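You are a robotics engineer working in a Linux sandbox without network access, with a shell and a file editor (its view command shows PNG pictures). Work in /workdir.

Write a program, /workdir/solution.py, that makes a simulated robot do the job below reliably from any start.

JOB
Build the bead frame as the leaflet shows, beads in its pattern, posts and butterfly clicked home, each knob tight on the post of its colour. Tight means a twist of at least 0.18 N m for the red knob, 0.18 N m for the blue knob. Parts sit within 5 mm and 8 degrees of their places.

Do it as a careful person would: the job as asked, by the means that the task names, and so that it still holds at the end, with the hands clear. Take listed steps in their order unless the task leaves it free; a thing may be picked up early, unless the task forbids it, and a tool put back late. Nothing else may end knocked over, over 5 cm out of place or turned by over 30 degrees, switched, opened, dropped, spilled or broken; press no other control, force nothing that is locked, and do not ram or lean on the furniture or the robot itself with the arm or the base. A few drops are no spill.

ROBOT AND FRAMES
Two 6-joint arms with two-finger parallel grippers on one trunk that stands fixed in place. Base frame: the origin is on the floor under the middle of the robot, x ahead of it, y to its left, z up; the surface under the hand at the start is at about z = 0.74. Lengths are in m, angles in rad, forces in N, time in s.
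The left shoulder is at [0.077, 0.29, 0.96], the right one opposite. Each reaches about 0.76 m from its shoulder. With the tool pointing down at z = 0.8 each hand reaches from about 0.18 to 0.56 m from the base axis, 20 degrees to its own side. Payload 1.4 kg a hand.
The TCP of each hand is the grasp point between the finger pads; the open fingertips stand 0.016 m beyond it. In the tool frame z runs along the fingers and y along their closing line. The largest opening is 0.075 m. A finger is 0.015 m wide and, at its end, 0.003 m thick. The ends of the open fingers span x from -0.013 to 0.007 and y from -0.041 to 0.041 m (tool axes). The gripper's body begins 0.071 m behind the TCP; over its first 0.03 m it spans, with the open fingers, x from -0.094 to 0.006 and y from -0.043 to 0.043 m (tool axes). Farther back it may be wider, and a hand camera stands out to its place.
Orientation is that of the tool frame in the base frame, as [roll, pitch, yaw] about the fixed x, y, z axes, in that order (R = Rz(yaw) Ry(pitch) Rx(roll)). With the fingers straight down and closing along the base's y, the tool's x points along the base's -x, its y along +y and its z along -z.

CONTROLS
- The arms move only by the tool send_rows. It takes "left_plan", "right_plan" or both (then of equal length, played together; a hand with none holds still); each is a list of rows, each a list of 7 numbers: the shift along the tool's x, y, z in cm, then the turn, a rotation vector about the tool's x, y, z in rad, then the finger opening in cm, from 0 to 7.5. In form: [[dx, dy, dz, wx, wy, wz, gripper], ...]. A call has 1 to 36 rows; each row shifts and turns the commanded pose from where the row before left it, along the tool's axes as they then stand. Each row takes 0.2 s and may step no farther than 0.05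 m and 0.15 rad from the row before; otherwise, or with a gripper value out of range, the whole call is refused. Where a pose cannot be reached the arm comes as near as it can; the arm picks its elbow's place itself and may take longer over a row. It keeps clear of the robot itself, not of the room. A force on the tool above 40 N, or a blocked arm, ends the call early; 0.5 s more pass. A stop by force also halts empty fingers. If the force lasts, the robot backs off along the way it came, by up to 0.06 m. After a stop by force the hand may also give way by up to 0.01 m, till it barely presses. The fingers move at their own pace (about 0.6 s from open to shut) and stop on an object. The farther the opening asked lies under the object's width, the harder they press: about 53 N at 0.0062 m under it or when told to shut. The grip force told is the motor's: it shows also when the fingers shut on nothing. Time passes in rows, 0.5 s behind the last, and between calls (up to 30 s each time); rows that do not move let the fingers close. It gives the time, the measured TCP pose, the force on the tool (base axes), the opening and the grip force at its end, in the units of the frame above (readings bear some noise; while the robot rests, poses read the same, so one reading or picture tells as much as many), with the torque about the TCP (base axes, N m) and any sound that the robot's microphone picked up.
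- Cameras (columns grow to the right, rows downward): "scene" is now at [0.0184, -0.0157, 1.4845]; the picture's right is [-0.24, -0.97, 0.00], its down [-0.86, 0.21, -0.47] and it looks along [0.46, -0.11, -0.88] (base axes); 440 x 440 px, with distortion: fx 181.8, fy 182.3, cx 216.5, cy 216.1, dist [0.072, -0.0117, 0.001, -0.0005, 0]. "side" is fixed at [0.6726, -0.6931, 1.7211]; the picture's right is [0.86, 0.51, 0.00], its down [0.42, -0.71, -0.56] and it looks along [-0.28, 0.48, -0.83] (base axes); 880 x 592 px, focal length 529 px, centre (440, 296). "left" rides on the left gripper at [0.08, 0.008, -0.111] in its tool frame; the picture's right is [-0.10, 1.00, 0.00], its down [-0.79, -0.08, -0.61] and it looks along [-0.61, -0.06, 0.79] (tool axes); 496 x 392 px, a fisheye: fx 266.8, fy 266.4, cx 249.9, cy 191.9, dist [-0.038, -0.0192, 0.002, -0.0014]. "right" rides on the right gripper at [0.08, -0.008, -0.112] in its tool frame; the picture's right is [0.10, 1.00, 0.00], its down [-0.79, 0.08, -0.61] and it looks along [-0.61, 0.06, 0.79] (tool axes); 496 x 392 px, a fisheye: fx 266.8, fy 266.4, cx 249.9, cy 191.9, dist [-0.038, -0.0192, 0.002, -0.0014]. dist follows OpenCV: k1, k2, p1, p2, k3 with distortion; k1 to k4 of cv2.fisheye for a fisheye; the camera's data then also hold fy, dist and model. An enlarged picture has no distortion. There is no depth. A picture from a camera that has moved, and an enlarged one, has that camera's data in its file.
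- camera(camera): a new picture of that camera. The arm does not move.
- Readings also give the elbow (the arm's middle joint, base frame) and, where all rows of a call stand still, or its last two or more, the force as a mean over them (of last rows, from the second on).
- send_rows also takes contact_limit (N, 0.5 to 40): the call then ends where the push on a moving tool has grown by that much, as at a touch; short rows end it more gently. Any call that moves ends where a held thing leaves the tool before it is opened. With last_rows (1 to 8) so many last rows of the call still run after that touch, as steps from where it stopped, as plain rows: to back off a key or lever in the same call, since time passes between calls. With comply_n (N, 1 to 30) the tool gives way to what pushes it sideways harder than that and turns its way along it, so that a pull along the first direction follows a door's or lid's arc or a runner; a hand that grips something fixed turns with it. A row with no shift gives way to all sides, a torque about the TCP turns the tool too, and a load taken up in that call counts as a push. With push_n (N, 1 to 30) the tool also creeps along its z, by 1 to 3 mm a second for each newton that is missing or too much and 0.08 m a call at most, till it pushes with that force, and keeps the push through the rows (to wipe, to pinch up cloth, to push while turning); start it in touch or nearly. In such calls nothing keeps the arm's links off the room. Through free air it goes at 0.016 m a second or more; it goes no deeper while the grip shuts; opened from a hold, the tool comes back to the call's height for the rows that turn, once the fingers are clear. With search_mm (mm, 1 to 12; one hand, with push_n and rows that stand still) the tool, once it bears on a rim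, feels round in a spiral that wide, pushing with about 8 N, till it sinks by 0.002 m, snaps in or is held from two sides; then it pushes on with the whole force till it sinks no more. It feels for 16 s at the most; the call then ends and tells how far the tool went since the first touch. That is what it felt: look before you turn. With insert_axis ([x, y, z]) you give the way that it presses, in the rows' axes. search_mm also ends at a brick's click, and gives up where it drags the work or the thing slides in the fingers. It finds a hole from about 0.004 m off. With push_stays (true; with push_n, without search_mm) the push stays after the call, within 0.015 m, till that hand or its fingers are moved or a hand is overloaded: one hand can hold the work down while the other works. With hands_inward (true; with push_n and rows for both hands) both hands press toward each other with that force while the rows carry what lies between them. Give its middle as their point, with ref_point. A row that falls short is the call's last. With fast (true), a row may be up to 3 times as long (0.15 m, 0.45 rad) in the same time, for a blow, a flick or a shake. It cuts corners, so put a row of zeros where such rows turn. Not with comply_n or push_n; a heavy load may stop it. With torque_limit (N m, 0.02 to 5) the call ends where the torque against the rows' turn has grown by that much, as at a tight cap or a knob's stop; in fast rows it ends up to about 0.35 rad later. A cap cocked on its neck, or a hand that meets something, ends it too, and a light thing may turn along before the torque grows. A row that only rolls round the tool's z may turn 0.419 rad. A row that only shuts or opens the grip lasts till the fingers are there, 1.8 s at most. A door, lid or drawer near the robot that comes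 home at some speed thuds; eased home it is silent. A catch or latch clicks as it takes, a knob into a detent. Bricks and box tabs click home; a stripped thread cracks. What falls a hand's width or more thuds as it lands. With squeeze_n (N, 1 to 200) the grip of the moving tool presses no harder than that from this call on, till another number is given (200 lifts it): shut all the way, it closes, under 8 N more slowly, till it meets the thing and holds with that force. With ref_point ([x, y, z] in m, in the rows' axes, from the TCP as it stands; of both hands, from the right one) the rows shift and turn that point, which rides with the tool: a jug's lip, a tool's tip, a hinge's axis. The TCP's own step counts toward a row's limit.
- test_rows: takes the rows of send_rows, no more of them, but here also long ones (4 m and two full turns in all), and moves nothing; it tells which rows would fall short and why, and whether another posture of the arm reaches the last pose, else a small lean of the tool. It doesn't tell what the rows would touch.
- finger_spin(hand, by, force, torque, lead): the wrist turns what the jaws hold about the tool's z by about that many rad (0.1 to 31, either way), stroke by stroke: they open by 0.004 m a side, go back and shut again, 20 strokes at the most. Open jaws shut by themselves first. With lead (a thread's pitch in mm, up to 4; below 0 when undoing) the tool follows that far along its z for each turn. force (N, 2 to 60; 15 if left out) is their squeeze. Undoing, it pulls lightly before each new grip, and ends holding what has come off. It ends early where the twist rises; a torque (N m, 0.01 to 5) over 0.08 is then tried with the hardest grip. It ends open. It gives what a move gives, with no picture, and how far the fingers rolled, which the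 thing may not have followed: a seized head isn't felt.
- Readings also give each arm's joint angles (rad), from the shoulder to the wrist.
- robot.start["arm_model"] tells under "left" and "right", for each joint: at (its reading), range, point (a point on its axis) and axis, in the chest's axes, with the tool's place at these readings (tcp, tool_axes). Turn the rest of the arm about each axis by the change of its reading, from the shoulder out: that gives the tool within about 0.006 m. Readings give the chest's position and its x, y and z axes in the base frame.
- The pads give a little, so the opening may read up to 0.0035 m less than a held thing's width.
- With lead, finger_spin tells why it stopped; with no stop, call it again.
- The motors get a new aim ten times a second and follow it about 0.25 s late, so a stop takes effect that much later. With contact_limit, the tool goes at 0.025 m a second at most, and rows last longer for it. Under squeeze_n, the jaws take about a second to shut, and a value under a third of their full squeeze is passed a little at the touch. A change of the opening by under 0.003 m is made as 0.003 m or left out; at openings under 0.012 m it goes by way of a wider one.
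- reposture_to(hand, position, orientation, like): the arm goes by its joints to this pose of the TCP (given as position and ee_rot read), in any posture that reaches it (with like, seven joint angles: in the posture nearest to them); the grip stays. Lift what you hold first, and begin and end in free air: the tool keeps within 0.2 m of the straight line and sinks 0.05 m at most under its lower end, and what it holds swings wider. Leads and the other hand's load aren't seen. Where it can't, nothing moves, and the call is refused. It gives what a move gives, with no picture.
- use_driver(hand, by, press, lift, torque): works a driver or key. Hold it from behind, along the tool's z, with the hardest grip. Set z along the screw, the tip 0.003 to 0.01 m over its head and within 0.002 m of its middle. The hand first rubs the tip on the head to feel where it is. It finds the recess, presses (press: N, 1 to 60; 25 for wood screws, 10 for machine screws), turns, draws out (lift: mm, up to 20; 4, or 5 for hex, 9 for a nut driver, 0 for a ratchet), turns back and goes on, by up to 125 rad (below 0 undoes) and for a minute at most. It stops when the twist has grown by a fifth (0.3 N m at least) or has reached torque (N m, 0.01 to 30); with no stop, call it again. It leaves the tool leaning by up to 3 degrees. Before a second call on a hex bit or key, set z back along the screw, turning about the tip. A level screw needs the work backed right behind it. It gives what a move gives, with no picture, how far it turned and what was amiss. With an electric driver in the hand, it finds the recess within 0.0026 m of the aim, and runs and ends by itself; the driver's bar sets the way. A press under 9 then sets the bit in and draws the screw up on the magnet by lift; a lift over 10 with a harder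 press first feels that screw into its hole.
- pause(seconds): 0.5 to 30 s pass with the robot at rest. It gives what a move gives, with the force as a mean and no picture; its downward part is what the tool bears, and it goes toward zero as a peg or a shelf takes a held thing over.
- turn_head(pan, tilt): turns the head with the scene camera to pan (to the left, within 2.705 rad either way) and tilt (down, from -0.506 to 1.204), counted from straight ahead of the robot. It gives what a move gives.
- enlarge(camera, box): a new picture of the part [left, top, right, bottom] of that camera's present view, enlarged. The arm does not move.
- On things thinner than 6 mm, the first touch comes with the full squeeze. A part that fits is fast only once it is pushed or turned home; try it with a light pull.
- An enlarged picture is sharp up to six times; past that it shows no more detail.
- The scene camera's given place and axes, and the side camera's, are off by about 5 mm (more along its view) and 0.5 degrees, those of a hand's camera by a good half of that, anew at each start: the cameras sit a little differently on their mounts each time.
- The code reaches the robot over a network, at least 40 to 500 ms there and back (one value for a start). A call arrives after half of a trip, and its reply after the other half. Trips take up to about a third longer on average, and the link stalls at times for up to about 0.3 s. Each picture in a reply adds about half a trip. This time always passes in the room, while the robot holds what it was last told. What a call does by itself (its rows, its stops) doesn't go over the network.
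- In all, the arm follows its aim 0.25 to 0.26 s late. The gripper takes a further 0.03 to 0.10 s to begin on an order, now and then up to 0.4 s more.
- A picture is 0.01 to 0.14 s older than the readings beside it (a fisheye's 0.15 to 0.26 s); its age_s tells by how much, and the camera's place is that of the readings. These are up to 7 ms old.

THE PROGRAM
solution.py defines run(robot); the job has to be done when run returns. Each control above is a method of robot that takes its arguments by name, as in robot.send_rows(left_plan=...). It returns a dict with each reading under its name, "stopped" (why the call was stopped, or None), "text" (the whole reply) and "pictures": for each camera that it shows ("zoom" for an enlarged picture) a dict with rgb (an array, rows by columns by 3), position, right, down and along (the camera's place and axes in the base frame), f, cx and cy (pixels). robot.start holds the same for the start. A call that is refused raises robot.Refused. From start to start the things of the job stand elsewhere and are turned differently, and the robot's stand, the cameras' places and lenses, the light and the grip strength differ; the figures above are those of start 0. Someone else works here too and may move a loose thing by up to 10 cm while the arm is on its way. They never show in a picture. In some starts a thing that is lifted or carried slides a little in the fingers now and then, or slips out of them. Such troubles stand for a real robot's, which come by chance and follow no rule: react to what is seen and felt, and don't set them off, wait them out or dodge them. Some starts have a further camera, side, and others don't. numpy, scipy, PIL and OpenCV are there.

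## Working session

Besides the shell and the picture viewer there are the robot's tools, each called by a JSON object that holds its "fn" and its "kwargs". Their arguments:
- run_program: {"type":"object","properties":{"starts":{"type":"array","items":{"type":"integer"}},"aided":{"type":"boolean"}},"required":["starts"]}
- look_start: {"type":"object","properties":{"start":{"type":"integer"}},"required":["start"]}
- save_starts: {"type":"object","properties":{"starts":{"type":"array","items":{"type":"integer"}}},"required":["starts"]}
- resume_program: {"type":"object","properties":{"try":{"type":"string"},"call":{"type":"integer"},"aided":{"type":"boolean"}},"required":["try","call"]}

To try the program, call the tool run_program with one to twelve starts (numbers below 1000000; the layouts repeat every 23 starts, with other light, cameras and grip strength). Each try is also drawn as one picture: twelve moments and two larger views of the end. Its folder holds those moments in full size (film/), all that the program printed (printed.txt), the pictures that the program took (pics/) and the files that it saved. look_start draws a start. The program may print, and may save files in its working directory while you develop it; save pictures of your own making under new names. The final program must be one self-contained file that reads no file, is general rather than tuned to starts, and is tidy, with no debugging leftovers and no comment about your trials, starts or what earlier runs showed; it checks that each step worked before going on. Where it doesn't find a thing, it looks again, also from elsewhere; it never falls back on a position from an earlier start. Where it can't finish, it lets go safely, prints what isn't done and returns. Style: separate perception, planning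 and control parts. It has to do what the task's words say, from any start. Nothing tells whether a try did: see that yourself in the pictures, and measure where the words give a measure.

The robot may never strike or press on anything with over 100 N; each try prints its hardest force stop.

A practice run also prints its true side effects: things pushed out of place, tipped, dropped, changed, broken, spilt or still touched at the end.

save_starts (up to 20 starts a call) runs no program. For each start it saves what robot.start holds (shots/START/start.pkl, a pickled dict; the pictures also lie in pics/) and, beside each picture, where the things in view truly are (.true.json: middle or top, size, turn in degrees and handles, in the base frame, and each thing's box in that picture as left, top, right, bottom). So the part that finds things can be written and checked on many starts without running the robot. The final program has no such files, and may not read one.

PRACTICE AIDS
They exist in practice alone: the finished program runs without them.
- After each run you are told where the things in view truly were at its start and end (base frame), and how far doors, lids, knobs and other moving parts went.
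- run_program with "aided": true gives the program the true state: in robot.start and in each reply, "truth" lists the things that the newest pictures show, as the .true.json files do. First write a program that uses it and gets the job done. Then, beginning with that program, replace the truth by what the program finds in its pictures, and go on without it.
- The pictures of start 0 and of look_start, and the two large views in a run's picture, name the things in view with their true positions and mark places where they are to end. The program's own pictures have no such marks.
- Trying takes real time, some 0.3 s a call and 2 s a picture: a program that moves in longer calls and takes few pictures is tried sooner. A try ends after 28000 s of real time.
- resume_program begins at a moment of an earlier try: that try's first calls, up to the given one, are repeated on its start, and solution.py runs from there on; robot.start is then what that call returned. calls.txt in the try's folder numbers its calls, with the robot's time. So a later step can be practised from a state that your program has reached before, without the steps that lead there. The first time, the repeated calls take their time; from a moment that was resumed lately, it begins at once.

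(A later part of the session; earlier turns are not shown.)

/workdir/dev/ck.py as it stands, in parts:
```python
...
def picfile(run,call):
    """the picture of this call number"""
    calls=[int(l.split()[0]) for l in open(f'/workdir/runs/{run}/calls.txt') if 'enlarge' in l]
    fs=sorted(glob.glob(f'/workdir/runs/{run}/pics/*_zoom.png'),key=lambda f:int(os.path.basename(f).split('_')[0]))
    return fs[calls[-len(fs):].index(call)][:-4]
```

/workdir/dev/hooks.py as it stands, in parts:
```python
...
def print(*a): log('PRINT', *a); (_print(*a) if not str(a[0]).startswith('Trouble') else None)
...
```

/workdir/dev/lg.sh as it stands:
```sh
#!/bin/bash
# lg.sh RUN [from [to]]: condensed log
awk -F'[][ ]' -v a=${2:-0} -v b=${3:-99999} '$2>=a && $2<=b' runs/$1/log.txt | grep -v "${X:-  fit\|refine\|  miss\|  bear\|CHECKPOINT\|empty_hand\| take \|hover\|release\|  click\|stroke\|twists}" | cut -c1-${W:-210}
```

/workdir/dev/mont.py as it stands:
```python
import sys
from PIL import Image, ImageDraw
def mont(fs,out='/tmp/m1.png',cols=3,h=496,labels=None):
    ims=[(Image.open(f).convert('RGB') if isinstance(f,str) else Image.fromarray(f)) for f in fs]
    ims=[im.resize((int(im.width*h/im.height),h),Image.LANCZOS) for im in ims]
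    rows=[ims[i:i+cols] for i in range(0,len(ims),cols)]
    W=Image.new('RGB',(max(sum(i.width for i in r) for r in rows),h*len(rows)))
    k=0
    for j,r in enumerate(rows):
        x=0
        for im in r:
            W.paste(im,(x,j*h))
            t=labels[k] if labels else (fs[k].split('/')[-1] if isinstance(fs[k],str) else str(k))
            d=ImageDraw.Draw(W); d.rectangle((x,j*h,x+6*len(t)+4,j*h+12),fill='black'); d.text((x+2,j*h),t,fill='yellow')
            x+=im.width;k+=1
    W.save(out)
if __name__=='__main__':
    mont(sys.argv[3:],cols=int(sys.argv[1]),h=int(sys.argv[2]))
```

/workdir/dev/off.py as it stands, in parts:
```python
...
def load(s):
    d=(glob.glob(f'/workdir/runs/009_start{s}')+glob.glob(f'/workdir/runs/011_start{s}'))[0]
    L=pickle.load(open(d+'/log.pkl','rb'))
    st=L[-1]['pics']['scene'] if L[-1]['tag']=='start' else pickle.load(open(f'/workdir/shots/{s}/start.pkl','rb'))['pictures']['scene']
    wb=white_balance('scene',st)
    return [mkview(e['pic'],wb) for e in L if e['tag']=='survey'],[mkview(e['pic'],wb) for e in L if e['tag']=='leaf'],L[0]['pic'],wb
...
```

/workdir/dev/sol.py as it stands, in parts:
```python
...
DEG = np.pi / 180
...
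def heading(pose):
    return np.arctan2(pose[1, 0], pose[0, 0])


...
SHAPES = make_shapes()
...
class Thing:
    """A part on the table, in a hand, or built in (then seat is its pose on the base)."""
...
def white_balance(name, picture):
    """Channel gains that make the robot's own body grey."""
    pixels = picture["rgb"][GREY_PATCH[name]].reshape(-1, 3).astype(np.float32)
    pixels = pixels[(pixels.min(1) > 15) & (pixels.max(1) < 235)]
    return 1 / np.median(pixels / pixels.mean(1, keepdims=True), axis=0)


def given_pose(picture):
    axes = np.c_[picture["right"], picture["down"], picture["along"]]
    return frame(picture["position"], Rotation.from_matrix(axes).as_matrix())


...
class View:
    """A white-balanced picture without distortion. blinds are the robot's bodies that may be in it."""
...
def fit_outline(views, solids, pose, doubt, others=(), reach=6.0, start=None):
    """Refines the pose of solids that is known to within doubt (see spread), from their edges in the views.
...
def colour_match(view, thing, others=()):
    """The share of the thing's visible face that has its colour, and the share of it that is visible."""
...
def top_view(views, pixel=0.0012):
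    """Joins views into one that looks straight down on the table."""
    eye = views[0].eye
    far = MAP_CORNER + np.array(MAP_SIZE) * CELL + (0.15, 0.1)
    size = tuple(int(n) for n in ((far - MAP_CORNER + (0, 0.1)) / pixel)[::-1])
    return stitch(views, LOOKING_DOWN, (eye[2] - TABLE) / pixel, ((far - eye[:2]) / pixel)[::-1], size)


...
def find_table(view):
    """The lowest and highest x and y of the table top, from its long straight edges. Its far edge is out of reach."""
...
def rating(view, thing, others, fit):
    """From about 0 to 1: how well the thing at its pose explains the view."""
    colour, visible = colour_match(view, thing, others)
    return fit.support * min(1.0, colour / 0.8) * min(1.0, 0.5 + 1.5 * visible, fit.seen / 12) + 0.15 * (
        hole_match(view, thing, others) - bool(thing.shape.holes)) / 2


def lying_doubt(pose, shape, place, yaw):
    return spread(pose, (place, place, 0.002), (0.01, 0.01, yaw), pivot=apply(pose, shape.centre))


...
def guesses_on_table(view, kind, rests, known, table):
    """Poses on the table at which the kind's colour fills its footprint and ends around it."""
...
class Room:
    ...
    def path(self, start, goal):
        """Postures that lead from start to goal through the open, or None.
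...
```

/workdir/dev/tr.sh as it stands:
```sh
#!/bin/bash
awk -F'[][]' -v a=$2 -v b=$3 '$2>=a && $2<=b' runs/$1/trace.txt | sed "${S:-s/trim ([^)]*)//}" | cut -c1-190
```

View /tmp/m1.png

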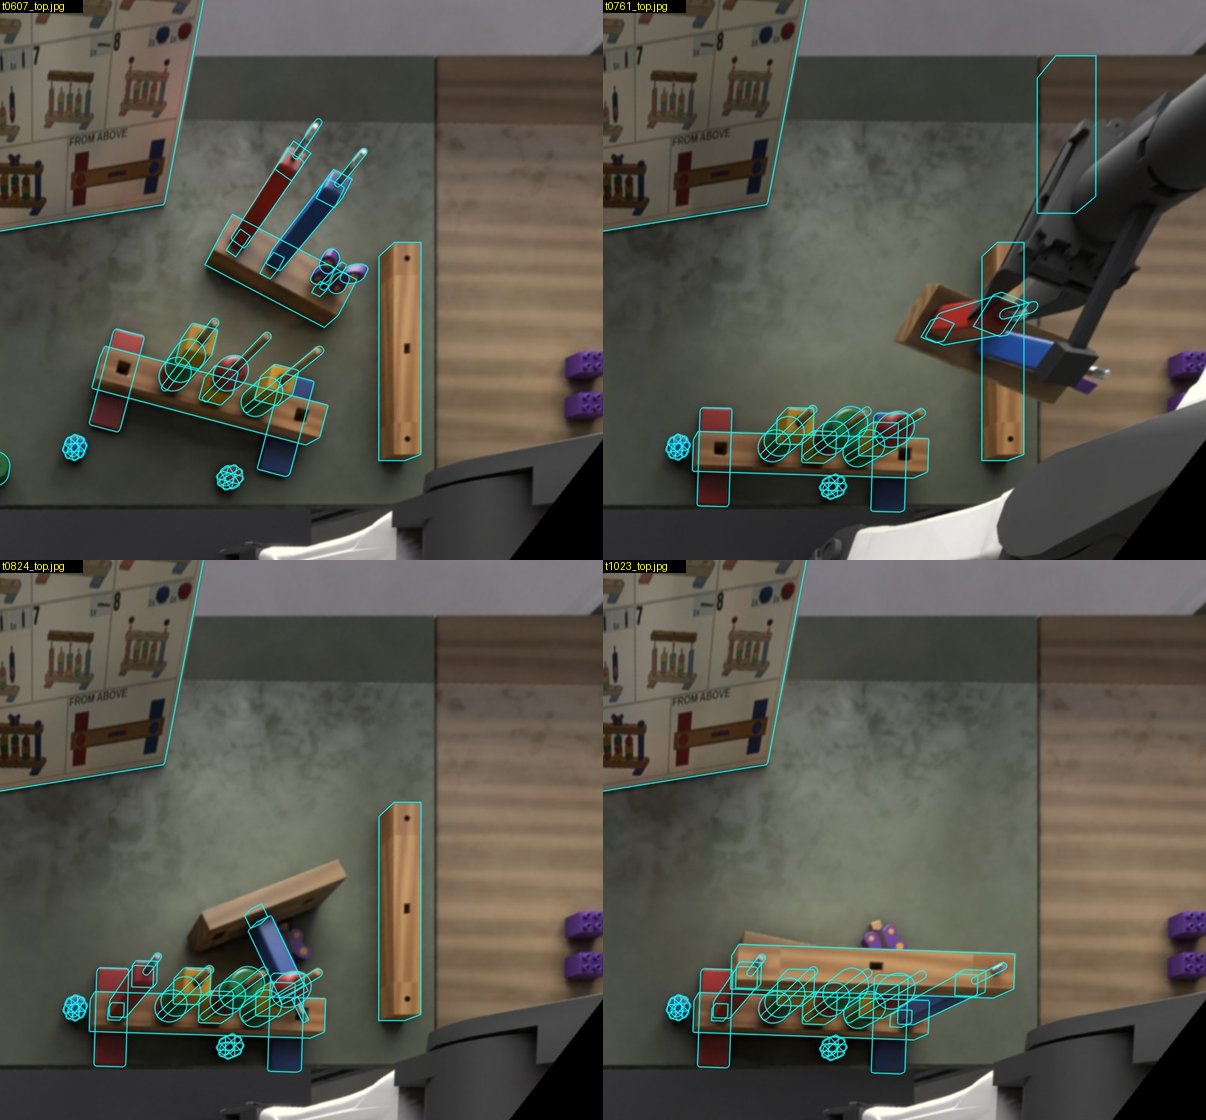

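```bash
cd /workdir && X=CHECKP dev/lg.sh 038_start76 670 686 | cut -c1-160; dev/tr.sh 038_start76 672 684 | cut -c1-200; echo; for r in 038_start77 038_start80 038_start84 038_start74 038_start71 038_start79; do for n in $(grep -a "plan .* post" runs/$r/log.txt | sed 's/^\[\([0-9]*\).*/\1/'); do grep -a "^\[$n .*plan" runs/$r/log.txt | cut -c1-100;  dev/tr.sh $r $n $((n+16)) | grep "w 0.02" | head -2 | cut -c1-200; done; done
```

```text
[670 861s]   fit ball 1 (1.1 2.2 -1.2 | -0.0 -0.0 1.0) sup 0.86 mer 0.86 n 118
[670 861s] RESULT ball (1.1 2.2 -1.2 | 0.0 0.0 0.0)
[670 861s] BUILD 12 red post
[670 861s] empty_hand
[670 861s]   plan right red post [ 0.589 -0.389  0.842] slant 25 cost 0.4 to [ 0.386 -0.207  0.763]
[670 861s] take right
[673 866s]   fit red post 1 (-4.6 -0.0 -1.2 | -0.1 0.1 -0.1) sup 1.00 mer 1.00 n 72
[675 867s]   fit red post 1 (-0.5 -0.5 0.0 | -0.2 0.0 0.2) sup 1.00 mer 1.00 n 68
[676 867s]   refine red post 1 (-0.7 1.1 -0.3 | 0.1 -0.0 0.1) sup 1.00 mer 1.00 n 89 z 0.7465
[682 873s] hover right red post
[685 875s]   fit red post 1 (-1.1 0.3 -0.6 | 0.4 0.2 0.1) sup 0.99 mer 0.98 n 71
[686 875s]   refine red post 1 (-0.3 -0.0 0.6 | -0.0 -0.1 -0.1) sup 1.00 mer 1.00 n 179 z 0.8041
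[672] right at [ 0.5656 -0.3726  0.9548] read-cmd (-0.2 -1.7 -0.2 | -0.1 0.1 -0.4)  F [7.7, -0.3, 2.5] M [-0.01, 0.07, -0.06] w 0.0444  
[674] right at [ 0.5689 -0.3768  0.9319] read-cmd (-0.8 -0.3 -0.1 | 0.0 0.2 -0.4)  F [5.2, 0.2, 2.1] M [0.0, 0.08, -0.04] w 0.0444  
[677] right at [ 0.5728 -0.3801  0.9222] read-cmd (-0.2 -1.7 1.3 | 0.0 0.3 -0.7)  F [-0.6, 0.7, 3.0] M [0.01, 0.07, -0.02] w 0.0444  
[678] right at [ 0.5761 -0.3819  0.9103] read-cmd (-0.9 -1.5 1.2 | -0.2 0.3 -0.7)  F [1.7, 0.3, 1.9] M [-0.01, 0.07, -0.04] w 0.0444  
[679] right at [ 0.5798 -0.3845  0.8985] read-cmd (-1.6 -1.4 0.5 | -0.2 0.4 -0.8)  F [-9.5, 0.9, -0.9] M [-0.03, 0.02, -0.05] w 0.0444  
[680] right at [ 0.5842 -0.3875  0.8869] read-cmd (-2.0 -1.6 -0.6 | -0.3 0.6 -0.8)  F [-9.4, 1.7, -0.9] M [0.01, 0.01, -0.07] w 0.0444  
[681] right at [ 0.5866 -0.388   0.8861] read-cmd (0.4 -2.1 -1.4 | -0.1 0.1 -0.1)  F [-8.8, 2.1, 0.5] M [-0.09, -0.05, 0.07] w 0.0255  
[682] right at [ 0.5857 -0.3849  0.9227] read-cmd (-1.0 1.1 -3.6 | 0.7 0.6 -0.1)  F [-11.1, 1.7, -7.5] M [0.1, -0.26, 0.01] w 0.0255  
[683] right at [ 0.4471 -0.2196  0.9462] read-cmd (-3.0 1.6 -4.8 | 0.6 1.1 -0.0)  F [8.0, 2.5, -1.9] M [0.27, -0.06, 0.03] w 0.0255  

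[787 1024s]   plan right red post [ 0.444 -0.65   0.842] slant 25 cost 0.5 to [ 0.356 -0.472  0.762]
[800] right at [ 0.4493 -0.6573  0.8891] read-cmd (-2.2 -1.6 2.2 | -0.2 0.2 -0.2)  F [-6.8, 6.0, 0.4] M [-0.07, -0.02, 0.03] w 0.0253  
[801] right at [ 0.449  -0.6565  0.9258] read-cmd (-2.4 -2.4 1.1 | -0.4 0.2 -0.4)  F [-7.2, 7.0, -2.2] M [-0.11, 0.02, -0.06] w 0.0253  
[843 1081s]   plan right blue post [ 0.451 -0.712  0.842] slant 35 cost 3.4 to [ 0.287 -0.213  0.762
[856] right at [ 0.457  -0.7185  0.8938] read-cmd (0.2 -0.4 2.2 | -0.2 0.0 -0.1)  F [-4.8, 5.4, 0.2] M [0.0, 0.0, -0.07] w 0.0253  
[857] right at [ 0.4564 -0.7172  0.931 ] read-cmd (0.3 -0.3 1.3 | -0.1 0.2 -0.2)  F [-9.2, 8.4, -3.1] M [-0.08, -0.03, -0.01] w 0.0253  
[738 1250s]   plan right red post [ 0.479 -0.399  0.842] slant 30 cost 0.6 to [0.33  0.154 0.764]
[751] right at [ 0.4808 -0.4006  0.8833] read-cmd (-1.1 -2.9 -0.5 | 0.2 0.0 -0.2)  F [-0.3, -0.2, -0.3] M [-0.01, -0.03, 0.01] w 0.0254  
[752] right at [ 0.4822 -0.3998  0.9182] read-cmd (0.0 -2.7 -3.8 | 0.1 0.4 -0.1)  F [-0.4, -0.3, -3.3] M [0.01, -0.09, 0.03] w 0.0254  
[788 1321s]   plan right blue post [ 0.502 -0.458  0.842] slant 15 cost 0.1 to [ 0.33  -0.117  0.762
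[799] right at [ 0.5036 -0.4592  0.8828] read-cmd (0.4 1.6 -0.7 | 0.4 0.0 0.2)  F [-4.7, 2.1, -0.5] M [-0.05, 0.01, 0.0] w 0.0254  
[800] right at [ 0.5055 -0.4587  0.9218] read-cmd (2.0 1.8 0.6 | 0.3 -0.3 0.3)  F [-11.5, 4.2, -3.3] M [-0.04, -0.06, -0.03] w 0.0254  
[827 1144s]   plan right red post [ 0.576 -0.333  0.843] slant 30 cost 0.5 to [ 0.329 -0.1    0.764]
[840] right at [ 0.5795 -0.3342  0.8777] read-cmd (0.4 -3.3 2.4 | 0.1 -0.1 -0.5)  F [-5.9, 0.8, -0.2] M [0.01, 0.0, -0.03] w 0.0254  
[841] right at [ 0.5797 -0.3336  0.9108] read-cmd (-0.2 -2.8 -2.5 | 0.2 0.5 -0.3)  F [0.1, -0.1, -4.1] M [-0.01, -0.07, 0.01] w 0.0254  
[878 1201s]   plan right blue post [ 0.571 -0.395  0.843] slant 30 cost 0.5 to [0.331 0.169 0.76 ]
[890] right at [ 0.578  -0.3941  0.8778] read-cmd (-1.5 -0.1 1.9 | 0.2 -0.2 -0.0)  F [-4.8, 0.6, -0.4] M [0.02, -0.07, 0.07] w 0.0254  
[891] right at [ 0.5771 -0.3942  0.9132] read-cmd (-2.6 0.4 -1.0 | 0.2 0.1 -0.1)  F [-6.3, -0.1, -3.3] M [-0.01, -0.08, 0.04] w 0.0254  
[671 817s]   plan right red post [ 0.519 -0.457  0.842] slant 25 cost 0.4 to [0.339 0.141 0.764]
[685] right at [ 0.5191 -0.4541  0.8849] read-cmd (-1.9 -1.6 1.0 | 0.3 0.0 -0.1)  F [-5.9, 2.5, -0.4] M [-0.04, -0.05, 0.02] w 0.0253  
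[686] right at [ 0.5196 -0.4548  0.9188] read-cmd (-1.4 -2.2 -2.7 | 0.4 0.3 -0.1)  F [-3.0, 0.6, -4.8] M [-0.05, -0.09, -0.01] w 0.0253  
[732 871s]   plan right blue post [ 0.558 -0.527  0.842] slant 35 cost 0.7 to [ 0.341 -0.13   0.763]
[747 885s]   plan right blue post [ 0.546 -0.514  0.841] slant 30 cost 0.5 to [ 0.34  -0.129  0.762]
[760] right at [ 0.5431 -0.5148  0.8833] read-cmd (-1.9 -1.3 -2.5 | 0.2 0.5 -0.6)  F [-5.8, 0.5, -0.4] M [-0.06, -0.03, 0.01] w 0.0253  
[761] right at [ 0.5437 -0.5163  0.9201] read-cmd (-1.5 -2.8 -3.8 | 0.1 0.3 -0.7)  F [3.7, -1.1, -1.3] M [-0.03, -0.04, -0.03] w 0.0253  
[602 739s]   plan right red post [ 0.428 -0.577  0.842] slant 15 cost 0.1 to [ 0.366 -0.162  0.762]
[613] right at [ 0.428  -0.5867  0.8874] read-cmd (0.9 -0.5 0.7 | 0.0 0.1 0.5)  F [-6.1, 4.5, -0.4] M [-0.02, -0.02, -0.03] w 0.0254  
[614] right at [ 0.4292 -0.5859  0.9224] read-cmd (1.5 -0.7 -2.6 | 0.0 0.2 0.7)  F [-3.1, 2.5, -3.3] M [-0.02, -0.06, 0.02] w 0.0254  
[657 785s]   plan right blue post [ 0.453 -0.637  0.842] slant 20 cost 0.3 to [ 0.367 -0.431  0.761]
[669] right at [ 0.442  -0.6503  0.8922] read-cmd (-2.1 0.9 4.0 | -0.4 0.1 -0.3)  F [0.6, 0.8, 2.3] M [0.06, 0.13, -0.07] w 0.0254  
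[670] right at [ 0.4431 -0.6507  0.9279] read-cmd (-1.1 0.4 2.4 | -0.3 -0.1 -0.2)  F [-10.0, 8.9, -3.4] M [-0.09, -0.04, -0.03] w 0.0254  
[670 836s]   plan right red post [ 0.475 -0.439  0.843] slant 0 cost 0.2 to [ 0.28  -0.184  0.763]
[682] right at [ 0.4846 -0.4521  0.8949] read-cmd (-1.0 -0.6 -2.1 | 0.2 0.6 0.2)  F [-5.0, 1.7, 0.6] M [-0.01, -0.02, 0.03] w 0.0252  
[683] right at [ 0.4843 -0.4525  0.9288] read-cmd (-1.0 -0.8 -5.6 | 0.3 0.8 0.4)  F [-1.1, 0.2, -3.0] M [-0.05, -0.05, 0.01] w 0.0252  
[725 884s]   plan right blue post [ 0.471 -0.499  0.843] slant 10 cost 0.1 to [ 0.28  -0.452  0.762]
[737] right at [ 0.4819 -0.5237  0.8906] read-cmd (-2.4 -0.2 -0.1 | 0.3 0.2 -0.1)  F [-6.2, 2.5, -0.3] M [-0.02, 0.01, -0.01] w 0.0255  
[738] right at [ 0.4841 -0.5238  0.9284] read-cmd (-0.6 -0.6 0.1 | 0.1 0.0 0.0)  F [-10.4, 3.9, -4.1] M [-0.02, -0.09, 0.02] w 0.0255  
```

```bash
cd /workdir && X=CHECKP dev/lg.sh 038_start84 722 762 | cut -c1-170;  ls runs/038_start84/ | grep "^[fr]07[3-5]" | tr '\n' ' '
```

```text
[724 999s]   fit base 1 (1.3 -1.0 0.8 | -0.2 0.0 -0.2) sup 0.88 mer 0.85 n 145
[725 999s]   refine base 1 (-0.0 0.7 -0.2 | -0.1 -0.0 0.0) sup 0.89 mer 0.89 n 167 z 0.7406
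[726 999s]   fit drum 1 (0.4 0.5 -3.1 | -0.0 0.2 -1.5) sup 1.00 mer 1.00 n 92
[726 999s] RESULT drum (0.5 0.5 -3.1 | 0.0 0.0 0.0)
[726 999s] BUILD 11 ball
[726 999s] empty_hand
[726 999s]   plan right ball [ 0.419 -0.458  0.759] slant 20 cost 0.7 to [0.331 0.1   0.854]
[726 999s] take right
[730 1010s]   fit ball 1 (-0.1 -2.8 -0.2 | 0.0 0.0 0.6) sup 1.00 mer 1.00 n 136
[733 1013s]   fit ball 1 (-0.3 -1.1 0.1 | -0.0 -0.0 -0.1) sup 1.00 mer 1.00 n 137
[739 1021s] hover right ball
[741 1027s]   fit ball 1 (-0.3 0.1 2.1 | -0.0 -0.0 0.0) sup 0.63 mer 0.64 n 109
[741 1027s]   fit ball 1 (-0.5 -0.2 2.4 | -0.1 0.0 0.0) sup 0.63 mer 0.63 n 110
[741 1027s]   fit ball 1 (-3.6 -5.5 3.4 | -17.5 10.3 -0.2) sup 0.74 mer 0.71 n 106
[742 1027s]   fit base 1 (-0.4 -1.0 0.2 | -0.2 0.1 -0.0) sup 0.98 mer 0.98 n 135
[743 1027s]   refine base 1 (-0.2 -0.7 0.3 | 0.2 0.1 0.1) sup 0.89 mer 0.92 n 223 z 0.7405
[744 1027s]   fit rod 1 (-0.2 -0.2 0.1 | -1.4 0.5 0.0) sup 0.99 mer 0.98 n 68
[748 1032s]   refine base 1 (-0.1 -0.8 0.4 | -0.2 -0.2 -0.1) sup 0.81 mer 0.84 n 178 z 0.7410
[748 1032s]   miss (0.1 -1.2 85.2 | 0.5 0.0 0.3)
[750 1034s]   refine base 1 (-1.1 1.3 -0.2 | -0.0 -0.0 0.2) sup 0.83 mer 0.85 n 193 z 0.7408
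[751 1034s]   fit ball 1 (0.4 0.5 0.1 | 0.2 -0.1 -0.0) sup 0.68 mer 0.66 n 107
[751 1034s]   fit ball 1 (0.5 0.7 0.1 | 0.3 -0.2 -0.0) sup 0.69 mer 0.68 n 108
[751 1034s]   fit ball 1 (0.5 0.7 0.1 | 0.3 -0.2 -0.0) sup 0.69 mer 0.68 n 108
[751 1034s]   miss (0.6 -1.4 79.6 | 0.3 0.2 -0.1)
[753 1036s]   refine base 1 (-0.2 0.2 0.1 | -0.0 0.0 0.0) sup 0.84 mer 0.87 n 201 z 0.7409
[753 1036s]   miss (-0.3 0.4 76.8 | 0.1 0.0 0.0)
[754 1040s]   bear (3.7 5.6 68.1 | 0.0 0.0 0.0)
[755 1042s]   bear (4.2 6.1 68.1 | 0.0 0.0 0.0)
[756 1055s]   call send_rows right {'push_n': 6, 'search_mm': 6} F [-0.5, -1.6, 1.0] w 0.0407 the right tool went since the first touch: [0.0051, 0.007, -0.0099] / stoppe
[757 1057s]   bear (12.0 17.0 57.8 | 0.0 0.0 0.0)
[758 1058s]   bear (13.7 18.5 57.3 | 0.0 0.0 0.0)
[759 1061s]   release (9.2 10.3 21.8 | 0.0 0.0 0.0) 0.017
[760 1062s]   call send_rows right {} F [-2.0, -2.4, 0.8] w 0.0526 heard: thud
[762 1064s]   fit base 1 (1.6 -2.5 0.4 | 0.2 -0.1 -0.0) sup 0.91 mer 0.92 n 92
f0730_ball.jpg f0733_ball.jpg f0741_ball.jpg f0742_base.jpg f0744_rod.jpg f0751_ball.jpg r0743_base.jpg r0748_base.jpg r0750_base.jpg r0753_base.jpg 
```

```bash
cd /workdir/runs/038_start84 && python3 ../../dev/mont.py 3 420 f0733_ball.jpg f0741_ball.jpg f0751_ball.jpg; grep -n "def locate" -A48 /workdir/src/d_vision.py
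```

```text
306:def locate(views, solids, pose, doubt, others=(), turns=(0,)):
307-    """The best fit within the doubt.
308-
309-    It starts from the pose's rough match or the pose itself, also turned about its z, and then from places along the
310-    way that the edges found so far leave open.
311-    """
312-    reach = np.clip(0.003 * views[0].focal / np.linalg.norm(pose[:3, 3] - views[0].eye), 6, 16)
313-    best = None
314-    for start, angle in itertools.product((rough_match(views[0], solids, pose, doubt, others), pose), turns):
315-        fit = fit_outline(views, solids, pose @ turn(Z * angle), doubt, others, reach, start @ turn(Z * angle))
316-        if best is None or fit.merit > best.merit:
317-            best, prior = fit, pose @ turn(Z * angle)
318-        if best.merit > 0.88:
319-            return best
320-    for start in [nudged(best.pose, best.loose * 2 * reach * k) for k in (1, -1, 2, -2, 3, -3) if best.support > 0.4]:
321-        if best.merit < 0.88 and np.linalg.norm(np.linalg.solve(doubt, difference(start, prior))) < 4:
322-            fit = fit_outline(views, solids, prior, doubt, others, reach, start)
323-            best = fit if fit.merit > best.merit + 0.03 else best
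324-    return best
325-
326-
327-def colour_match(view, thing, others=()):
328-    """The share of the thing's visible face that has its colour, and the share of it that is visible."""
329-    right = visible = total = 0
330-    blockers = view.near(list(others) + view.blinds, apply(thing.pose, thing.shape.corners), 2)
331-    for solid in thing.shape.solids:
332-        if solid.colour:
333-            blend = np.random.default_rng(0).dirichlet(np.full(8, 0.6), 300) @ solid.bounds
334-            points = apply(thing.pose, blend[solid.distance(blend) < -0.001])
335-            own = [(thing.pose, other) for other in thing.shape.solids if other.colour != solid.colour]
336-            pixels = view.pixels(points)
337-            clear = (sample(view.valid, pixels) > 0.99) & ~hidden(view.eye, points, blockers + own, 0.0005)
338-            size = np.ptp(solid.bounds, axis=0).prod() ** (2 / 3) / len(points)
339-            right += size * tint(sample(view.rgb, pixels[clear]), solid.colour).sum()
340-            visible, total = visible + size * clear.sum(), total + size * len(points)
341-    return right / max(visible, 1e-9), visible / total
342-
343-
344-def hole_match(view, thing, others=()):
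345-    """From -1 to 1: whether the holes that face the camera show dark; 0 if none can be seen."""
346-    votes = []
347-    ring = np.linspace(0, 2 * np.pi, 10, endpoint=False)
348-    for centre, axis, radius in thing.shape.holes:
349-        u = unit(np.cross(axis, (1, 2, 3)))
350-        circle = np.outer(np.cos(ring), u) + np.outer(np.sin(ring), np.cross(axis, u))
351-        inner, outer = (apply(thing.pose, centre + circle * r) for r in (0.45 * radius, 1.3 * radius + 0.003))
352-        facing = unit(view.eye - inner[0]) @ thing.pose[:3, :3] @ axis
353-        clear = (sample(view.valid, view.pixels(inner)) > 0.99) & ~hidden(view.eye, inner, list(others) + view.blinds)
354-        if facing > 0.3 and clear.mean() > 0.5:
```

View /tmp/m1.png

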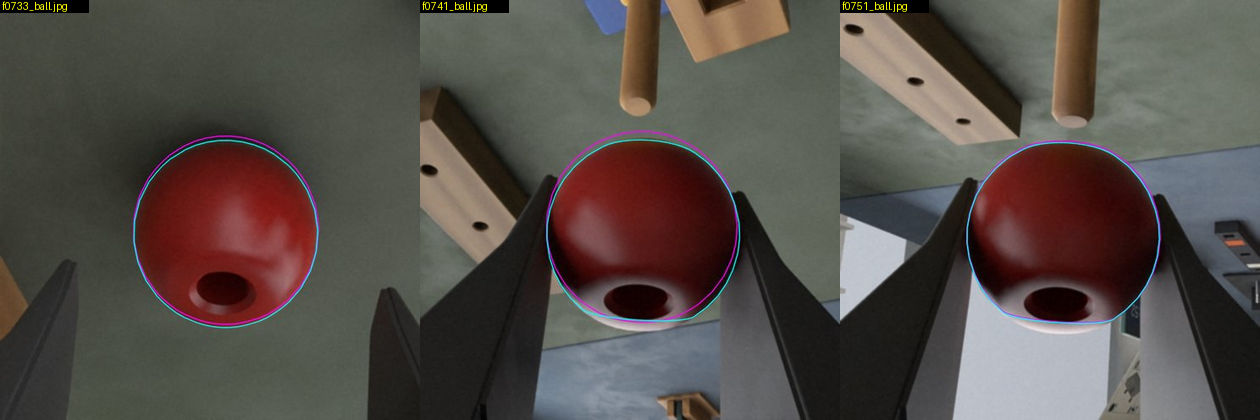

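```bash
cd /workdir && sed -n 1,305p src/d_vision.py
```

```text
# ======================================================================================
# Perception: colours, and fitting the outlines of known shapes to pictures.
# ======================================================================================

TINTS = {"red": (0, 16, 0.11, 2), "wood": (27, 10, 0.045, 0.33), "yellow": (45, 10.5, 0.16, 2),
         "green": (138, 28, 0.075, 2), "blue": (222, 22, 0.08, 2), "purple": (282, 34, 0.06, 2)}
GREY_PATCH = {"scene": np.s_[300:, 100:340], "left": np.s_[270:380, 150:350], "right": np.s_[270:380, 150:350]}
WIDEST_RAY = 64 * DEG
GLARE, GLOOM = 195, 20


def chroma(rgb):
    r, g, b = np.moveaxis(rgb, -1, 0)
    total = r + g + b + 10
    return (r - (g + b) / 2) / total, 0.866 * (g - b) / total


def tint(rgb, colour):
    """How surely white-balanced pixels have the named colour, from 0 to 1."""
    hue, width, palest, deepest = TINTS[colour]
    x, y = chroma(rgb)
    off = np.abs((np.degrees(np.arctan2(y, x)) - hue + 180) % 360 - 180)
    depth = np.hypot(x, y)
    inside = np.minimum((width - off) / 6, np.minimum(depth - palest, deepest - depth) / 0.04)
    return np.clip(inside + 0.5, 0, 1)


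def white_balance(name, picture):
    """Channel gains that make the robot's own body grey."""
    pixels = picture["rgb"][GREY_PATCH[name]].reshape(-1, 3).astype(np.float32)
    pixels = pixels[(pixels.min(1) > 15) & (pixels.max(1) < 235)]
    return 1 / np.median(pixels / pixels.mean(1, keepdims=True), axis=0)


def given_pose(picture):
    axes = np.c_[picture["right"], picture["down"], picture["along"]]
    return frame(picture["position"], Rotation.from_matrix(axes).as_matrix())


def lens_pixels(picture, points):
    """Where points, in the camera's axes, lie in its full picture."""
    x, y, z = points.T
    radius, k = np.hypot(x, y) + 1e-9, picture["dist"]
    if picture["model"] == "fisheye":
        t = np.minimum(np.arctan2(radius, z), 1.2)
        bent = t * (1 + k[0] * t ** 2 + k[1] * t ** 4 + k[2] * t ** 6 + k[3] * t ** 8)
    else:
        t = np.minimum(radius / np.maximum(z, 1e-3), 1.8)
        bent = t * (1 + k[0] * t ** 2 + k[1] * t ** 4 + k[4] * t ** 6)
    return np.c_[picture["f"] * x * bent / radius + picture["cx"], picture["fy"] * y * bent / radius + picture["cy"]]


class View:
    """A white-balanced picture without distortion. blinds are the robot's bodies that may be in it."""

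    def __init__(self, rgb, focal, middle, pose, blinds=(), valid=None):
        self.rgb = cv2.GaussianBlur(rgb.astype(np.float32), (0, 0), 0.7)
        self.focal, self.middle, self.pose, self.blinds = focal, np.array(middle, float), pose, list(blinds)
        self.size = np.array(rgb.shape[1::-1])
        if valid is None:
            columns, rows = np.meshgrid(*(np.arange(n) - m for n, m in zip(self.size, self.middle)))
            valid = np.hypot(columns, rows) < focal * np.tan(WIDEST_RAY) if self.blinds else np.ones(rgb.shape[:2])
        self.valid = cv2.erode(valid.astype(np.uint8), np.ones((7, 7)), borderValue=0).astype(np.float32)
        self.tints, self.reading = {}, None

    @property
    def eye(self):
        return self.pose[:3, 3]

    @property
    def lens(self):
        return np.array([[self.focal, 0, self.middle[0]], [0, self.focal, self.middle[1]], [0, 0, 1]])

    def local(self, points):
        return (points - self.eye) @ self.pose[:3, :3]

    def pixels(self, points):
        local = self.local(points)
        return local[..., :2] / np.maximum(local[..., 2:], 0.005) * self.focal + self.middle

    def tint(self, colour):
        if colour not in self.tints:
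            self.tints[colour] = tint(self.rgb, colour)
        return self.tints[colour]

    def corners(self, pose, solid):
        """The corners of as much of the solid as lies before the camera."""
        corners = apply(pose, solid.corners)
        depth = self.local(corners)[:, 2] - 0.02
        front, back = np.flatnonzero(depth > 0)[:, None], np.flatnonzero(depth <= 0)
        cut = corners[front] + (corners[back] - corners[front]) * (depth[front] / (depth[front] - depth[back]))[..., None]
        return np.vstack([corners[depth > 0], cut.reshape(-1, 3)])

    def silhouette(self, pose, solid):
        pixels = self.pixels(self.corners(pose, solid)).astype(np.float32)
        return cv2.convexHull(pixels)[:, 0] if len(pixels) else np.full((3, 2), -9.0)

    def slopes(self, points, origin):
        """The derivatives of the points' pixels by a nudge about the origin: points x 2 x 6."""
        local = self.local(points)
        rows = (np.eye(3)[:2] - local[:, :2, None] / local[:, None, 2:] * Z) * self.focal / local[:, None, 2:]
        rows = rows @ self.pose[:3, :3].T
        return np.concatenate([rows, np.cross((points - origin)[:, None], rows)], -1)

    def near(self, bodies, points, pad):
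        """Those of the bodies that overlap the points in this picture."""
        pixels = self.pixels(points)
        low, high = pixels.min(0) - pad, pixels.max(0) + pad
        boxes = [self.pixels(apply(pose, solid.bounds)) for pose, solid in bodies]
        return [body for body, box in zip(bodies, boxes) if (box.max(0) > low).all() and (box.min(0) < high).all()]


def blank_view(pose, blinds):
    """A wide view without a picture, to tell what a camera would see."""
    return View(np.zeros((520, 520, 3)), 200, (260, 260), pose, blinds)


def sample(image, pixels):
    pixels = np.atleast_2d(pixels).astype(np.float32)
    if pixels.size == 0:
        return np.zeros(pixels.shape[:-1] + image.shape[2:], np.float32)
    grid = pixels if pixels.ndim == 3 else pixels[None]
    values = cv2.remap(image, grid[..., 0], grid[..., 1], cv2.INTER_LINEAR)
    return values if pixels.ndim == 3 else values[0]


def hidden(eye, points, bodies, grow=0.0):
    covered = np.zeros(len(points), bool)
    for pose, solid in bodies:
        back = inverse(pose)
        covered |= solid.hides(apply(back, eye), apply(back, points), grow)
    return covered


def stitch(views, axes, focal, middle, size):
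    """Joins views from one place into a single view with the given axes and lens."""
    joined = View(np.zeros((8, 8, 3)), focal, middle, frame(views[0].eye, axes))
    rgb, best = np.zeros(size[::-1] + (3,), np.float32), np.zeros(size[::-1], np.float32)
    for view in views:
        warp = joined.lens @ axes.T @ view.pose[:3, :3] @ np.linalg.inv(view.lens)
        inset = cv2.distanceTransform(view.valid.astype(np.uint8), cv2.DIST_L1, 3)
        tile, weight = cv2.warpPerspective(view.rgb, warp, size), cv2.warpPerspective(inset, warp, size)
        shared = (weight > 1) & (best > 1)
        if shared.sum() > 200:
            tile *= np.median(rgb[shared].sum(1) / (tile[shared].sum(1) + 1))
        better = weight > best
        rgb[better], best[better] = tile[better], weight[better]
    return View(rgb, focal, middle, joined.pose, views[0].blinds, best > 1)


def spread(pose, shifts, turns, axes=np.eye(3), pivot=None):
    """The nudges of one standard deviation, as columns: along and about the axes through the pivot."""
    arm = np.zeros(3) if pivot is None else pose[:3, 3] - pivot
    return np.block([[axes * shifts, np.cross(axes.T, arm).T * turns], [np.zeros((3, 3)), axes * turns]])


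def outline(view, bodies, others):
    """Visible points on the outlines of the coloured bodies: places, pixels, outward normals, colours."""
    found = []
    for pose, solid in bodies:
        corners = view.corners(pose, solid)
        if solid.colour is None or len(corners) < 3:
            continue
        depth, pixels = view.local(corners)[:, 2], view.pixels(corners)
        ring = cv2.convexHull(pixels.astype(np.float32), returnPoints=False)[:, 0]
        a, b = ring, np.roll(ring, -1)
        sides = pixels[b] - pixels[a]
        ends = np.cumsum(np.linalg.norm(sides, axis=1))
        places = np.linspace(0, ends[-1], int(np.clip(ends[-1] / 5, 40, 4000)), endpoint=False) + 0.5
        i = np.minimum(np.searchsorted(ends, places), len(ring) - 1)
        t = 1 - (ends[i] - places) / np.linalg.norm(sides[i], axis=1)
        t = (t * depth[a[i]] / (t * depth[a[i]] + (1 - t) * depth[b[i]]))[:, None]
        points = corners[a[i]] * (1 - t) + corners[b[i]] * t
        shown = np.flatnonzero(sample(view.valid, view.pixels(points)) > 0.99)
        i, points = (column[shown[::len(shown) // 200 + 1]] for column in (i, points))
        own = [body for body in bodies if body[1] is not solid or body[0] is not pose]
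        alike = [body for body in own + others if body[1].colour == solid.colour]
        nearer = points + unit(view.eye - points) * 0.002 * (solid.colour == "dark")
        clear = ~hidden(view.eye, nearer, own, 0.0003) & ~hidden(view.eye, points, others, 0.001)
        clear &= ~hidden(view.eye, view.eye + 4 * (points - view.eye), alike, 0.001)
        normals = unit(np.c_[sides[i, 1], -sides[i, 0]])
        found.append((points[clear], normals[clear], np.full(clear.sum(), solid.colour)))
    if not found:
        return np.zeros((0, 3)), np.zeros((0, 2)), np.zeros((0, 2)), np.zeros(0, str)
    points, normals, colours = (np.concatenate(column) for column in zip(*found))
    return points, view.pixels(points), normals, colours


def nearest_edges(view, pixels, normals, colours, reach):
    """How far along each normal the colour ends at an edge (nan where there is none), and what each finding is worth.

    It is worth little where glare or gloom may hide the true edge.
    """
    span = int(2 * reach) + 1
    steps = np.arange(-span - 3, span + 4.0)
    strips = sample(view.rgb, pixels[:, None] + normals[:, None] * steps[:, None])
    light = strips.mean(2)
    inside = np.clip(2 - 2.7 * light / (light.max(1, keepdims=True) + 1), 0, 1)
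    for colour in set(colours) - {"dark"}:
        inside[colours == colour] = tint(strips[colours == colour], colour)
    contrast = np.linalg.norm(strips[:, 2:] - strips[:, :-2], axis=2)[:, 1:-1]
    merit = np.minimum(contrast[:, 1:-1], 40) * np.clip(inside[:, :-6] - inside[:, 6:], 0, 1)
    steps, row = steps[3:-3], np.arange(len(pixels))
    j = np.argmax(merit * np.exp(-(steps / (2 * reach)) ** 2), 1)
    good = merit[row, j] > 4
    for _ in range(2):
        j = np.clip(j + np.argmax(contrast[row[:, None], j[:, None] + np.arange(3)], 1) - 1, 0, len(steps) - 1)
    before, peak, after = contrast[row[:, None], j[:, None] + np.arange(3)].T
    offsets = steps[j] + np.clip(0.5 * (before - after) / np.minimum(before - 2 * peak + after, -1e-3), -1, 1)
    within = light[:, span - 2:span + 2]
    blank = (within.max(1) < GLOOM) | (within.min(1) > GLARE)
    light = light[row[:, None], j[:, None] + np.array([0, 3, 5, 6])]
    glare = light[:, 1:].max(1) > np.maximum(GLARE, 1.15 * light[:, 0])
    return np.where(good, offsets, np.nan), np.where(np.where(good, glare, blank) & (colours != "dark"), 0.2, 1.0)


class Fit:
    """A fitted pose. support is the share of the visible outline that lies on edges.

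    firmness is the same share with each point counted by its say in the pose, so that the end of a rod weighs as much
    as a side. loose is the nudge that moves the points without an edge by a pixel, and the others least.
    """

    def __init__(self, pose, seen, support=0.0, firmness=0.0, information=np.zeros((6, 6)), loose=np.zeros(6)):
        self.pose, self.seen, self.support, self.information, self.loose = pose, seen, support, information, loose
        self.merit = (support + firmness) / 2


def fit_outline(views, solids, pose, doubt, others=(), reach=6.0, start=None):
    """Refines the pose of solids that is known to within doubt (see spread), from their edges in the views.

    One more unknown for each view lets the whole outline swell or shrink a little, as blur and shading make it.
    """
    prior, pose = pose, pose if start is None else start
    amount = np.r_[np.linalg.lstsq(doubt, difference(pose, prior), rcond=None)[0], np.zeros(len(views))]
    corners = apply(pose, np.vstack([solid.bounds for solid in solids]))
    blockers = [view.near(list(others) + view.blinds, corners, 3 * reach) for view in views]
    for reach in [reach * 0.6 ** i for i in range(12) if reach * 0.6 ** i > 1.6] + [1.5, 1.2]:
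        rows = [np.zeros((0, len(amount) + 4))]
        for k, view in enumerate(views):
            points, pixels, normals, colours = outline(view, [(pose, solid) for solid in solids], blockers[k])
            if len(points) >= 6:
                scale = view.focal / view.local(points)[:, 2].mean()
                swell = np.hypot(0.25, 0.00012 * scale) * np.eye(len(views))[k]
                offsets, worth = nearest_edges(view, pixels + normals * (swell @ amount[6:]), normals, colours, reach)
                slopes = np.einsum("ni,nij->nj", normals, view.slopes(points, pose[:3, 3]))
                constant = np.r_[swell, scale, min(1, 20 / max(worth @ np.isfinite(offsets), 1))]
                rows.append(np.c_[slopes, np.tile(constant, (len(points), 1)), worth, offsets])
        rows = np.vstack(rows)
        slopes, (scales, shares, worth, offsets) = rows[:, :-4], rows[:, -4:].T
        if np.isfinite(offsets).sum() < 6:
            return Fit(pose, worth.sum())
        offsets, effects = np.nan_to_num(offsets, nan=1e6), np.c_[slopes[:, :6] @ doubt, slopes[:, 6:]]
        trust, step = shares * worth ** 2 / ((0.25 * reach) ** 2 + (0.0001 * scales) ** 2), np.zeros(len(amount))
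        for i in range(6):
            errors = offsets - effects @ step
            weights = trust / (1 + (errors / (reach * max(0.5, 2 - i / 2) + 0.0001 * scales)) ** 2) ** 2
            normal = effects.T @ (effects * weights[:, None]) + np.eye(len(amount))
            step = np.linalg.solve(normal, effects.T @ (weights * offsets) - amount)
        amount = amount + step
        pose = nudged(prior, doubt @ amount[:6])
    whole = slopes.T @ (slopes * weights[:, None])
    information = whole[:6, :6] - whole[:6, 6:] @ np.linalg.solve(whole[6:, 6:] + np.eye(len(views)), whole[6:, :6])
    on_edge, swollen = np.abs(errors) < 1.0 + 0.0004 * scales, 0.1 * max(0, np.abs(amount[6:]).max() - 3)
    normal = effects.T @ (effects * trust[:, None]) + np.eye(len(amount))
    say = trust * (effects * np.linalg.solve(normal, effects.T).T).sum(1)
    loose = eigh(effects.T @ (effects * (trust * ~on_edge)[:, None]), normal)[1][:, -1]
    return Fit(pose, worth.sum(), worth @ on_edge / worth.sum() - swollen, say @ on_edge / say.sum() - swollen, information,
               doubt @ loose[:6] / np.abs(effects @ loose).max())


def paint(size, polygon, value, image=None):
    image = np.zeros(tuple(size[::-1]), np.float32) if image is None else image
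    return cv2.fillConvexPoly(image, np.round(np.clip(polygon, -9000, 9000) * 8).astype(np.int32), value, cv2.LINE_8, 3)


def rough_match(view, solids, pose, doubt, others=()):
    """The pose, shifted within its doubt to where the colours in the picture suit it best."""
    corners = apply(pose, np.vstack([solid.corners for solid in solids]))
    slopes = view.slopes(corners.mean(0)[None], pose[:3, 3])[0] @ doubt
    scale, cover = 160 / view.size.max(), slopes @ slopes.T
    size = np.ceil(view.size * scale).astype(int)
    pad = int(np.clip(3.5 * np.sqrt(cover.trace()) * scale, 3, 70))
    known = cv2.resize(view.valid, tuple(size), interpolation=cv2.INTER_AREA)
    for body in view.blinds:
        paint(size, view.silhouette(*body) * scale, 0, known)
    masks = {}
    for solid in solids:
        if solid.colour in TINTS:
            masks[solid.colour] = paint(size, view.silhouette(pose, solid) * scale, 1, masks.get(solid.colour))
    whole = np.max(list(masks.values()), axis=0)
    merit = 0
    for colour, mask in masks.items():
        evidence = cv2.resize(view.tint(colour), tuple(size), interpolation=cv2.INTER_AREA) - 0.4
        for other in others:
            if other[1].colour == colour:
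                paint(size, view.silhouette(*other) * scale, 0, evidence)
        rim = cv2.dilate(mask, np.ones((7, 7))) * (1 - whole)
        merit = merit + cv2.matchTemplate(np.pad(evidence * known, pad), mask - rim, cv2.TM_CCORR)
    moves = np.stack(np.meshgrid(*[np.arange(-pad, pad + 1)] * 2), -1) / scale
    oddness = np.einsum("abi,ij,abj->ab", moves, np.linalg.inv(cover + np.eye(2)), moves)
    best = np.unravel_index(np.argmax(merit / max(whole.sum(), 1) - 0.004 * oddness), merit.shape)
    return nudged(pose, doubt @ slopes.T @ np.linalg.solve(cover + np.eye(2), moves[best]))
```

```bash
cd /workdir
cat dev/off.py; cat > /tmp/s1.py <<'E'
from ck import *
import sol
run='038_start83'
st=pickle.load(open('/workdir/shots/14/start.pkl','rb'))
fs=sorted(glob.glob(f'/workdir/runs/{run}/pics/*'),key=lambda f:int(os.path.basename(f).split('_')[0]))
print([os.path.basename(f) for f in fs[:14]])
E
cd dev;  PYTHONPATH=.:$PYTHONPATH python3 /tmp/s1.py; cat t4.py | head -40
```

```text
import os;os.environ['OMP_NUM_THREADS']='1';os.environ['OPENBLAS_NUM_THREADS']='1'
from sol import *
import pickle,time,json,glob,sys
from mont import mont
np.set_printoptions(precision=4,suppress=True,linewidth=200)
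def mkview(p,wb): return View(p['rgb']*wb,p['f'],(p['cx']-.5,p['cy']-.5),given_pose(p))
def load(s):
    d=(glob.glob(f'/workdir/runs/009_start{s}')+glob.glob(f'/workdir/runs/011_start{s}'))[0]
    L=pickle.load(open(d+'/log.pkl','rb'))
    st=L[-1]['pics']['scene'] if L[-1]['tag']=='start' else pickle.load(open(f'/workdir/shots/{s}/start.pkl','rb'))['pictures']['scene']
    wb=white_balance('scene',st)
    return [mkview(e['pic'],wb) for e in L if e['tag']=='survey'],[mkview(e['pic'],wb) for e in L if e['tag']=='leaf'],L[0]['pic'],wb
def truth(s):
    th={}
    for f in glob.glob(f'/workdir/shots/{s%23}/pics/*.true.json'):
        for t in json.load(open(f))['things']: th[(t['name'],tuple(t['centre']))]=t
    return list(th.values())
def draw(view,things,k=1):
    im=np.ascontiguousarray(np.clip(view.rgb,0,255).astype(np.uint8))
    if k!=1: im=cv2.resize(im,None,fx=k,fy=k)
    for t in things:
        for b in (t.bodies() if isinstance(t,Thing) else [t]):
            cv2.polylines(im,[np.round(((np.clip(view.silhouette(*b),-3000,3000)+.5)*k-.5)*8).astype(np.int32)],True,(0,255,255),1,cv2.LINE_AA,3)
    return im
['000_scene.png', '000_left.json', '000_left.png', '000_scene.json', '000_right.png', '000_side.json', '000_right.json', '000_side.png', '006_scene.png', '006_scene.json', '007_zoom.json', '007_zoom.png', '008_zoom.png', '008_zoom.json']
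from off import *
ims=[];stats={}
for s in map(int,sys.argv[1:]):
    sv,lv,full,wb=load(s);t0=time.time()
    top=top_view(sv);table=find_table(top)
    axes=LOOKING_DOWN@turn(X*50*DEG)[:3,:3]
    lf=stitch(lv,axes,1000,(700,350),(1200,650))
    pose,m=find_leaflet(lf);pat,pose=read_pattern(lf,pose)
    known=find_kit(top,[Thing('leaflet',pose)],table);out=''
    for kind,n in KIT.items():
        f=[t for t in known if t.kind==kind]
        out+=f' {kind[:5]}:'+','.join(f'{t.merit*100:.0f}'+('' if lean(t.pose)<.2 else 'L') for t in f)+'?'*(n-len(f))
    print(s,table.ravel().round(2)[[0,1,3]],pose[:2,3].round(2),round(heading(pose)/DEG),round(m,2),pat and ' '.join(''.join(k[0] for k in l) for l in pat),out,round(time.time()-t0))
    if '?' in out or not pat: ims.append(draw(top,known)[150:,100:1350])
    pickle.dump(([(t.kind,t.pose) for t in known],table,pat),open(f'/tmp/scene{s%23}.pkl','wb'))
    for t in known[1:]:
        for sol in t.shape.solids:
            if not sol.colour: continue
            bl=np.random.default_rng(0).dirichlet(np.full(8,.6),300)@sol.bounds;P=apply(t.pose,bl[sol.distance(bl)<-0.002])
            P=P[~hidden(top.eye,P,[b for b in bodies_of(known) if b[1] is not sol or b[0] is not t.pose],0.002)]
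            if len(P)>5:
                x,y=chroma(sample(top.rgb,top.pixels(P)));stats.setdefault((t.kind,sol.colour),[]).append(np.c_[(np.degrees(np.arctan2(y,x))+40)%360-40,np.hypot(x,y)])
for k,v in stats.items():
    v=np.vstack(v);print(k,np.percentile(v[:,0],[2,10,50,90,98]).round(),np.percentile(v[:,1],[2,10,50,90,98]).round(2))
if ims: mont(ims[:6],cols=2,h=450)
```

```bash
cd /workdir/dev && cat >> ck.py <<'E'
def rawpic(run,call,name='scene'):
    """view of a call without calibration"""
    wb=white_balance(name,{'rgb':np.array(Image.open(f'/workdir/runs/{run}/pics/000_{name}.png').convert('RGB'))})
    f=picfile(run,call);p=json.load(open(f+'.json'))
    return View(np.array(Image.open(f+'.png').convert('RGB'))*wb,p['f'],(p['cx']-.5,p['cy']-.5),given_pose(p))
E
cat > /tmp/s1.py <<'E'
from ck import *
import sol
run='038_start83'
for c0 in (11,27,43):
    top=top_view([rawpic(run,c) for c in range(c0,c0+8)]); table=find_table(top)
    shape=SHAPES['base']
    for pose in guesses_on_table(top,'base',shape.rests,[],table):
        fit=fit_outline([top],shape.solids,pose,lying_doubt(pose,shape,.005,.3),[],4.0)
        th=Thing('base',fit.pose)
        print(c0,pose[:2,3].round(3),round(heading(pose)/DEG),'->',fit.pose[:2,3].round(3),round(heading(fit.pose)/DEG),round(fit.support,2),round(rating(top,th,[],fit),2),np.round(colour_match(top,th),2))
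E
PYTHONPATH=.:$PYTHONPATH python3 /tmp/s1.py
```

```text
11 [ 0.309 -0.33 ] 102 -> [ 0.307 -0.323] 103 0.18 0.18 [0.8  0.78]
11 [ 0.309 -0.33 ] -78 -> [ 0.307 -0.323] -77 0.18 0.18 [0.8  0.78]
11 [ 0.321 -0.39 ] 102 -> [ 0.321 -0.386] 103 0.15 0.14 [0.78 0.77]
11 [ 0.321 -0.39 ] -78 -> [ 0.321 -0.386] -77 0.15 0.14 [0.78 0.78]
11 [ 0.297 -0.27 ] 102 -> [ 0.293 -0.266] 100 0.23 0.21 [0.72 0.77]
11 [ 0.297 -0.27 ] -78 -> [ 0.294 -0.271] -80 0.24 0.21 [0.71 0.78]
27 [ 0.309 -0.33 ] 102 -> [ 0.308 -0.322] 103 0.16 0.16 [0.8  0.78]
27 [ 0.309 -0.33 ] -78 -> [ 0.308 -0.322] -77 0.16 0.16 [0.8  0.78]
27 [ 0.321 -0.39 ] 102 -> [ 0.321 -0.386] 103 0.13 0.13 [0.78 0.77]
27 [ 0.321 -0.39 ] -78 -> [ 0.321 -0.386] -77 0.13 0.13 [0.78 0.78]
27 [ 0.297 -0.27 ] 102 -> [ 0.292 -0.264] 100 0.22 0.2 [0.72 0.77]
27 [ 0.297 -0.27 ] -78 -> [ 0.294 -0.271] -80 0.24 0.21 [0.71 0.78]
43 [ 0.309 -0.33 ] 102 -> [ 0.308 -0.323] 103 0.18 0.18 [0.8  0.78]
43 [ 0.309 -0.33 ] -78 -> [ 0.308 -0.323] -77 0.18 0.18 [0.8  0.78]
43 [ 0.321 -0.39 ] 102 -> [ 0.321 -0.386] 103 0.14 0.14 [0.78 0.77]
43 [ 0.321 -0.39 ] -78 -> [ 0.321 -0.386] -77 0.14 0.14 [0.78 0.78]
43 [ 0.297 -0.27 ] 102 -> [ 0.294 -0.269] 100 0.24 0.22 [0.73 0.78]
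43 [ 0.297 -0.27 ] -78 -> [ 0.295 -0.271] -80 0.26 0.23 [0.71 0.78]
```

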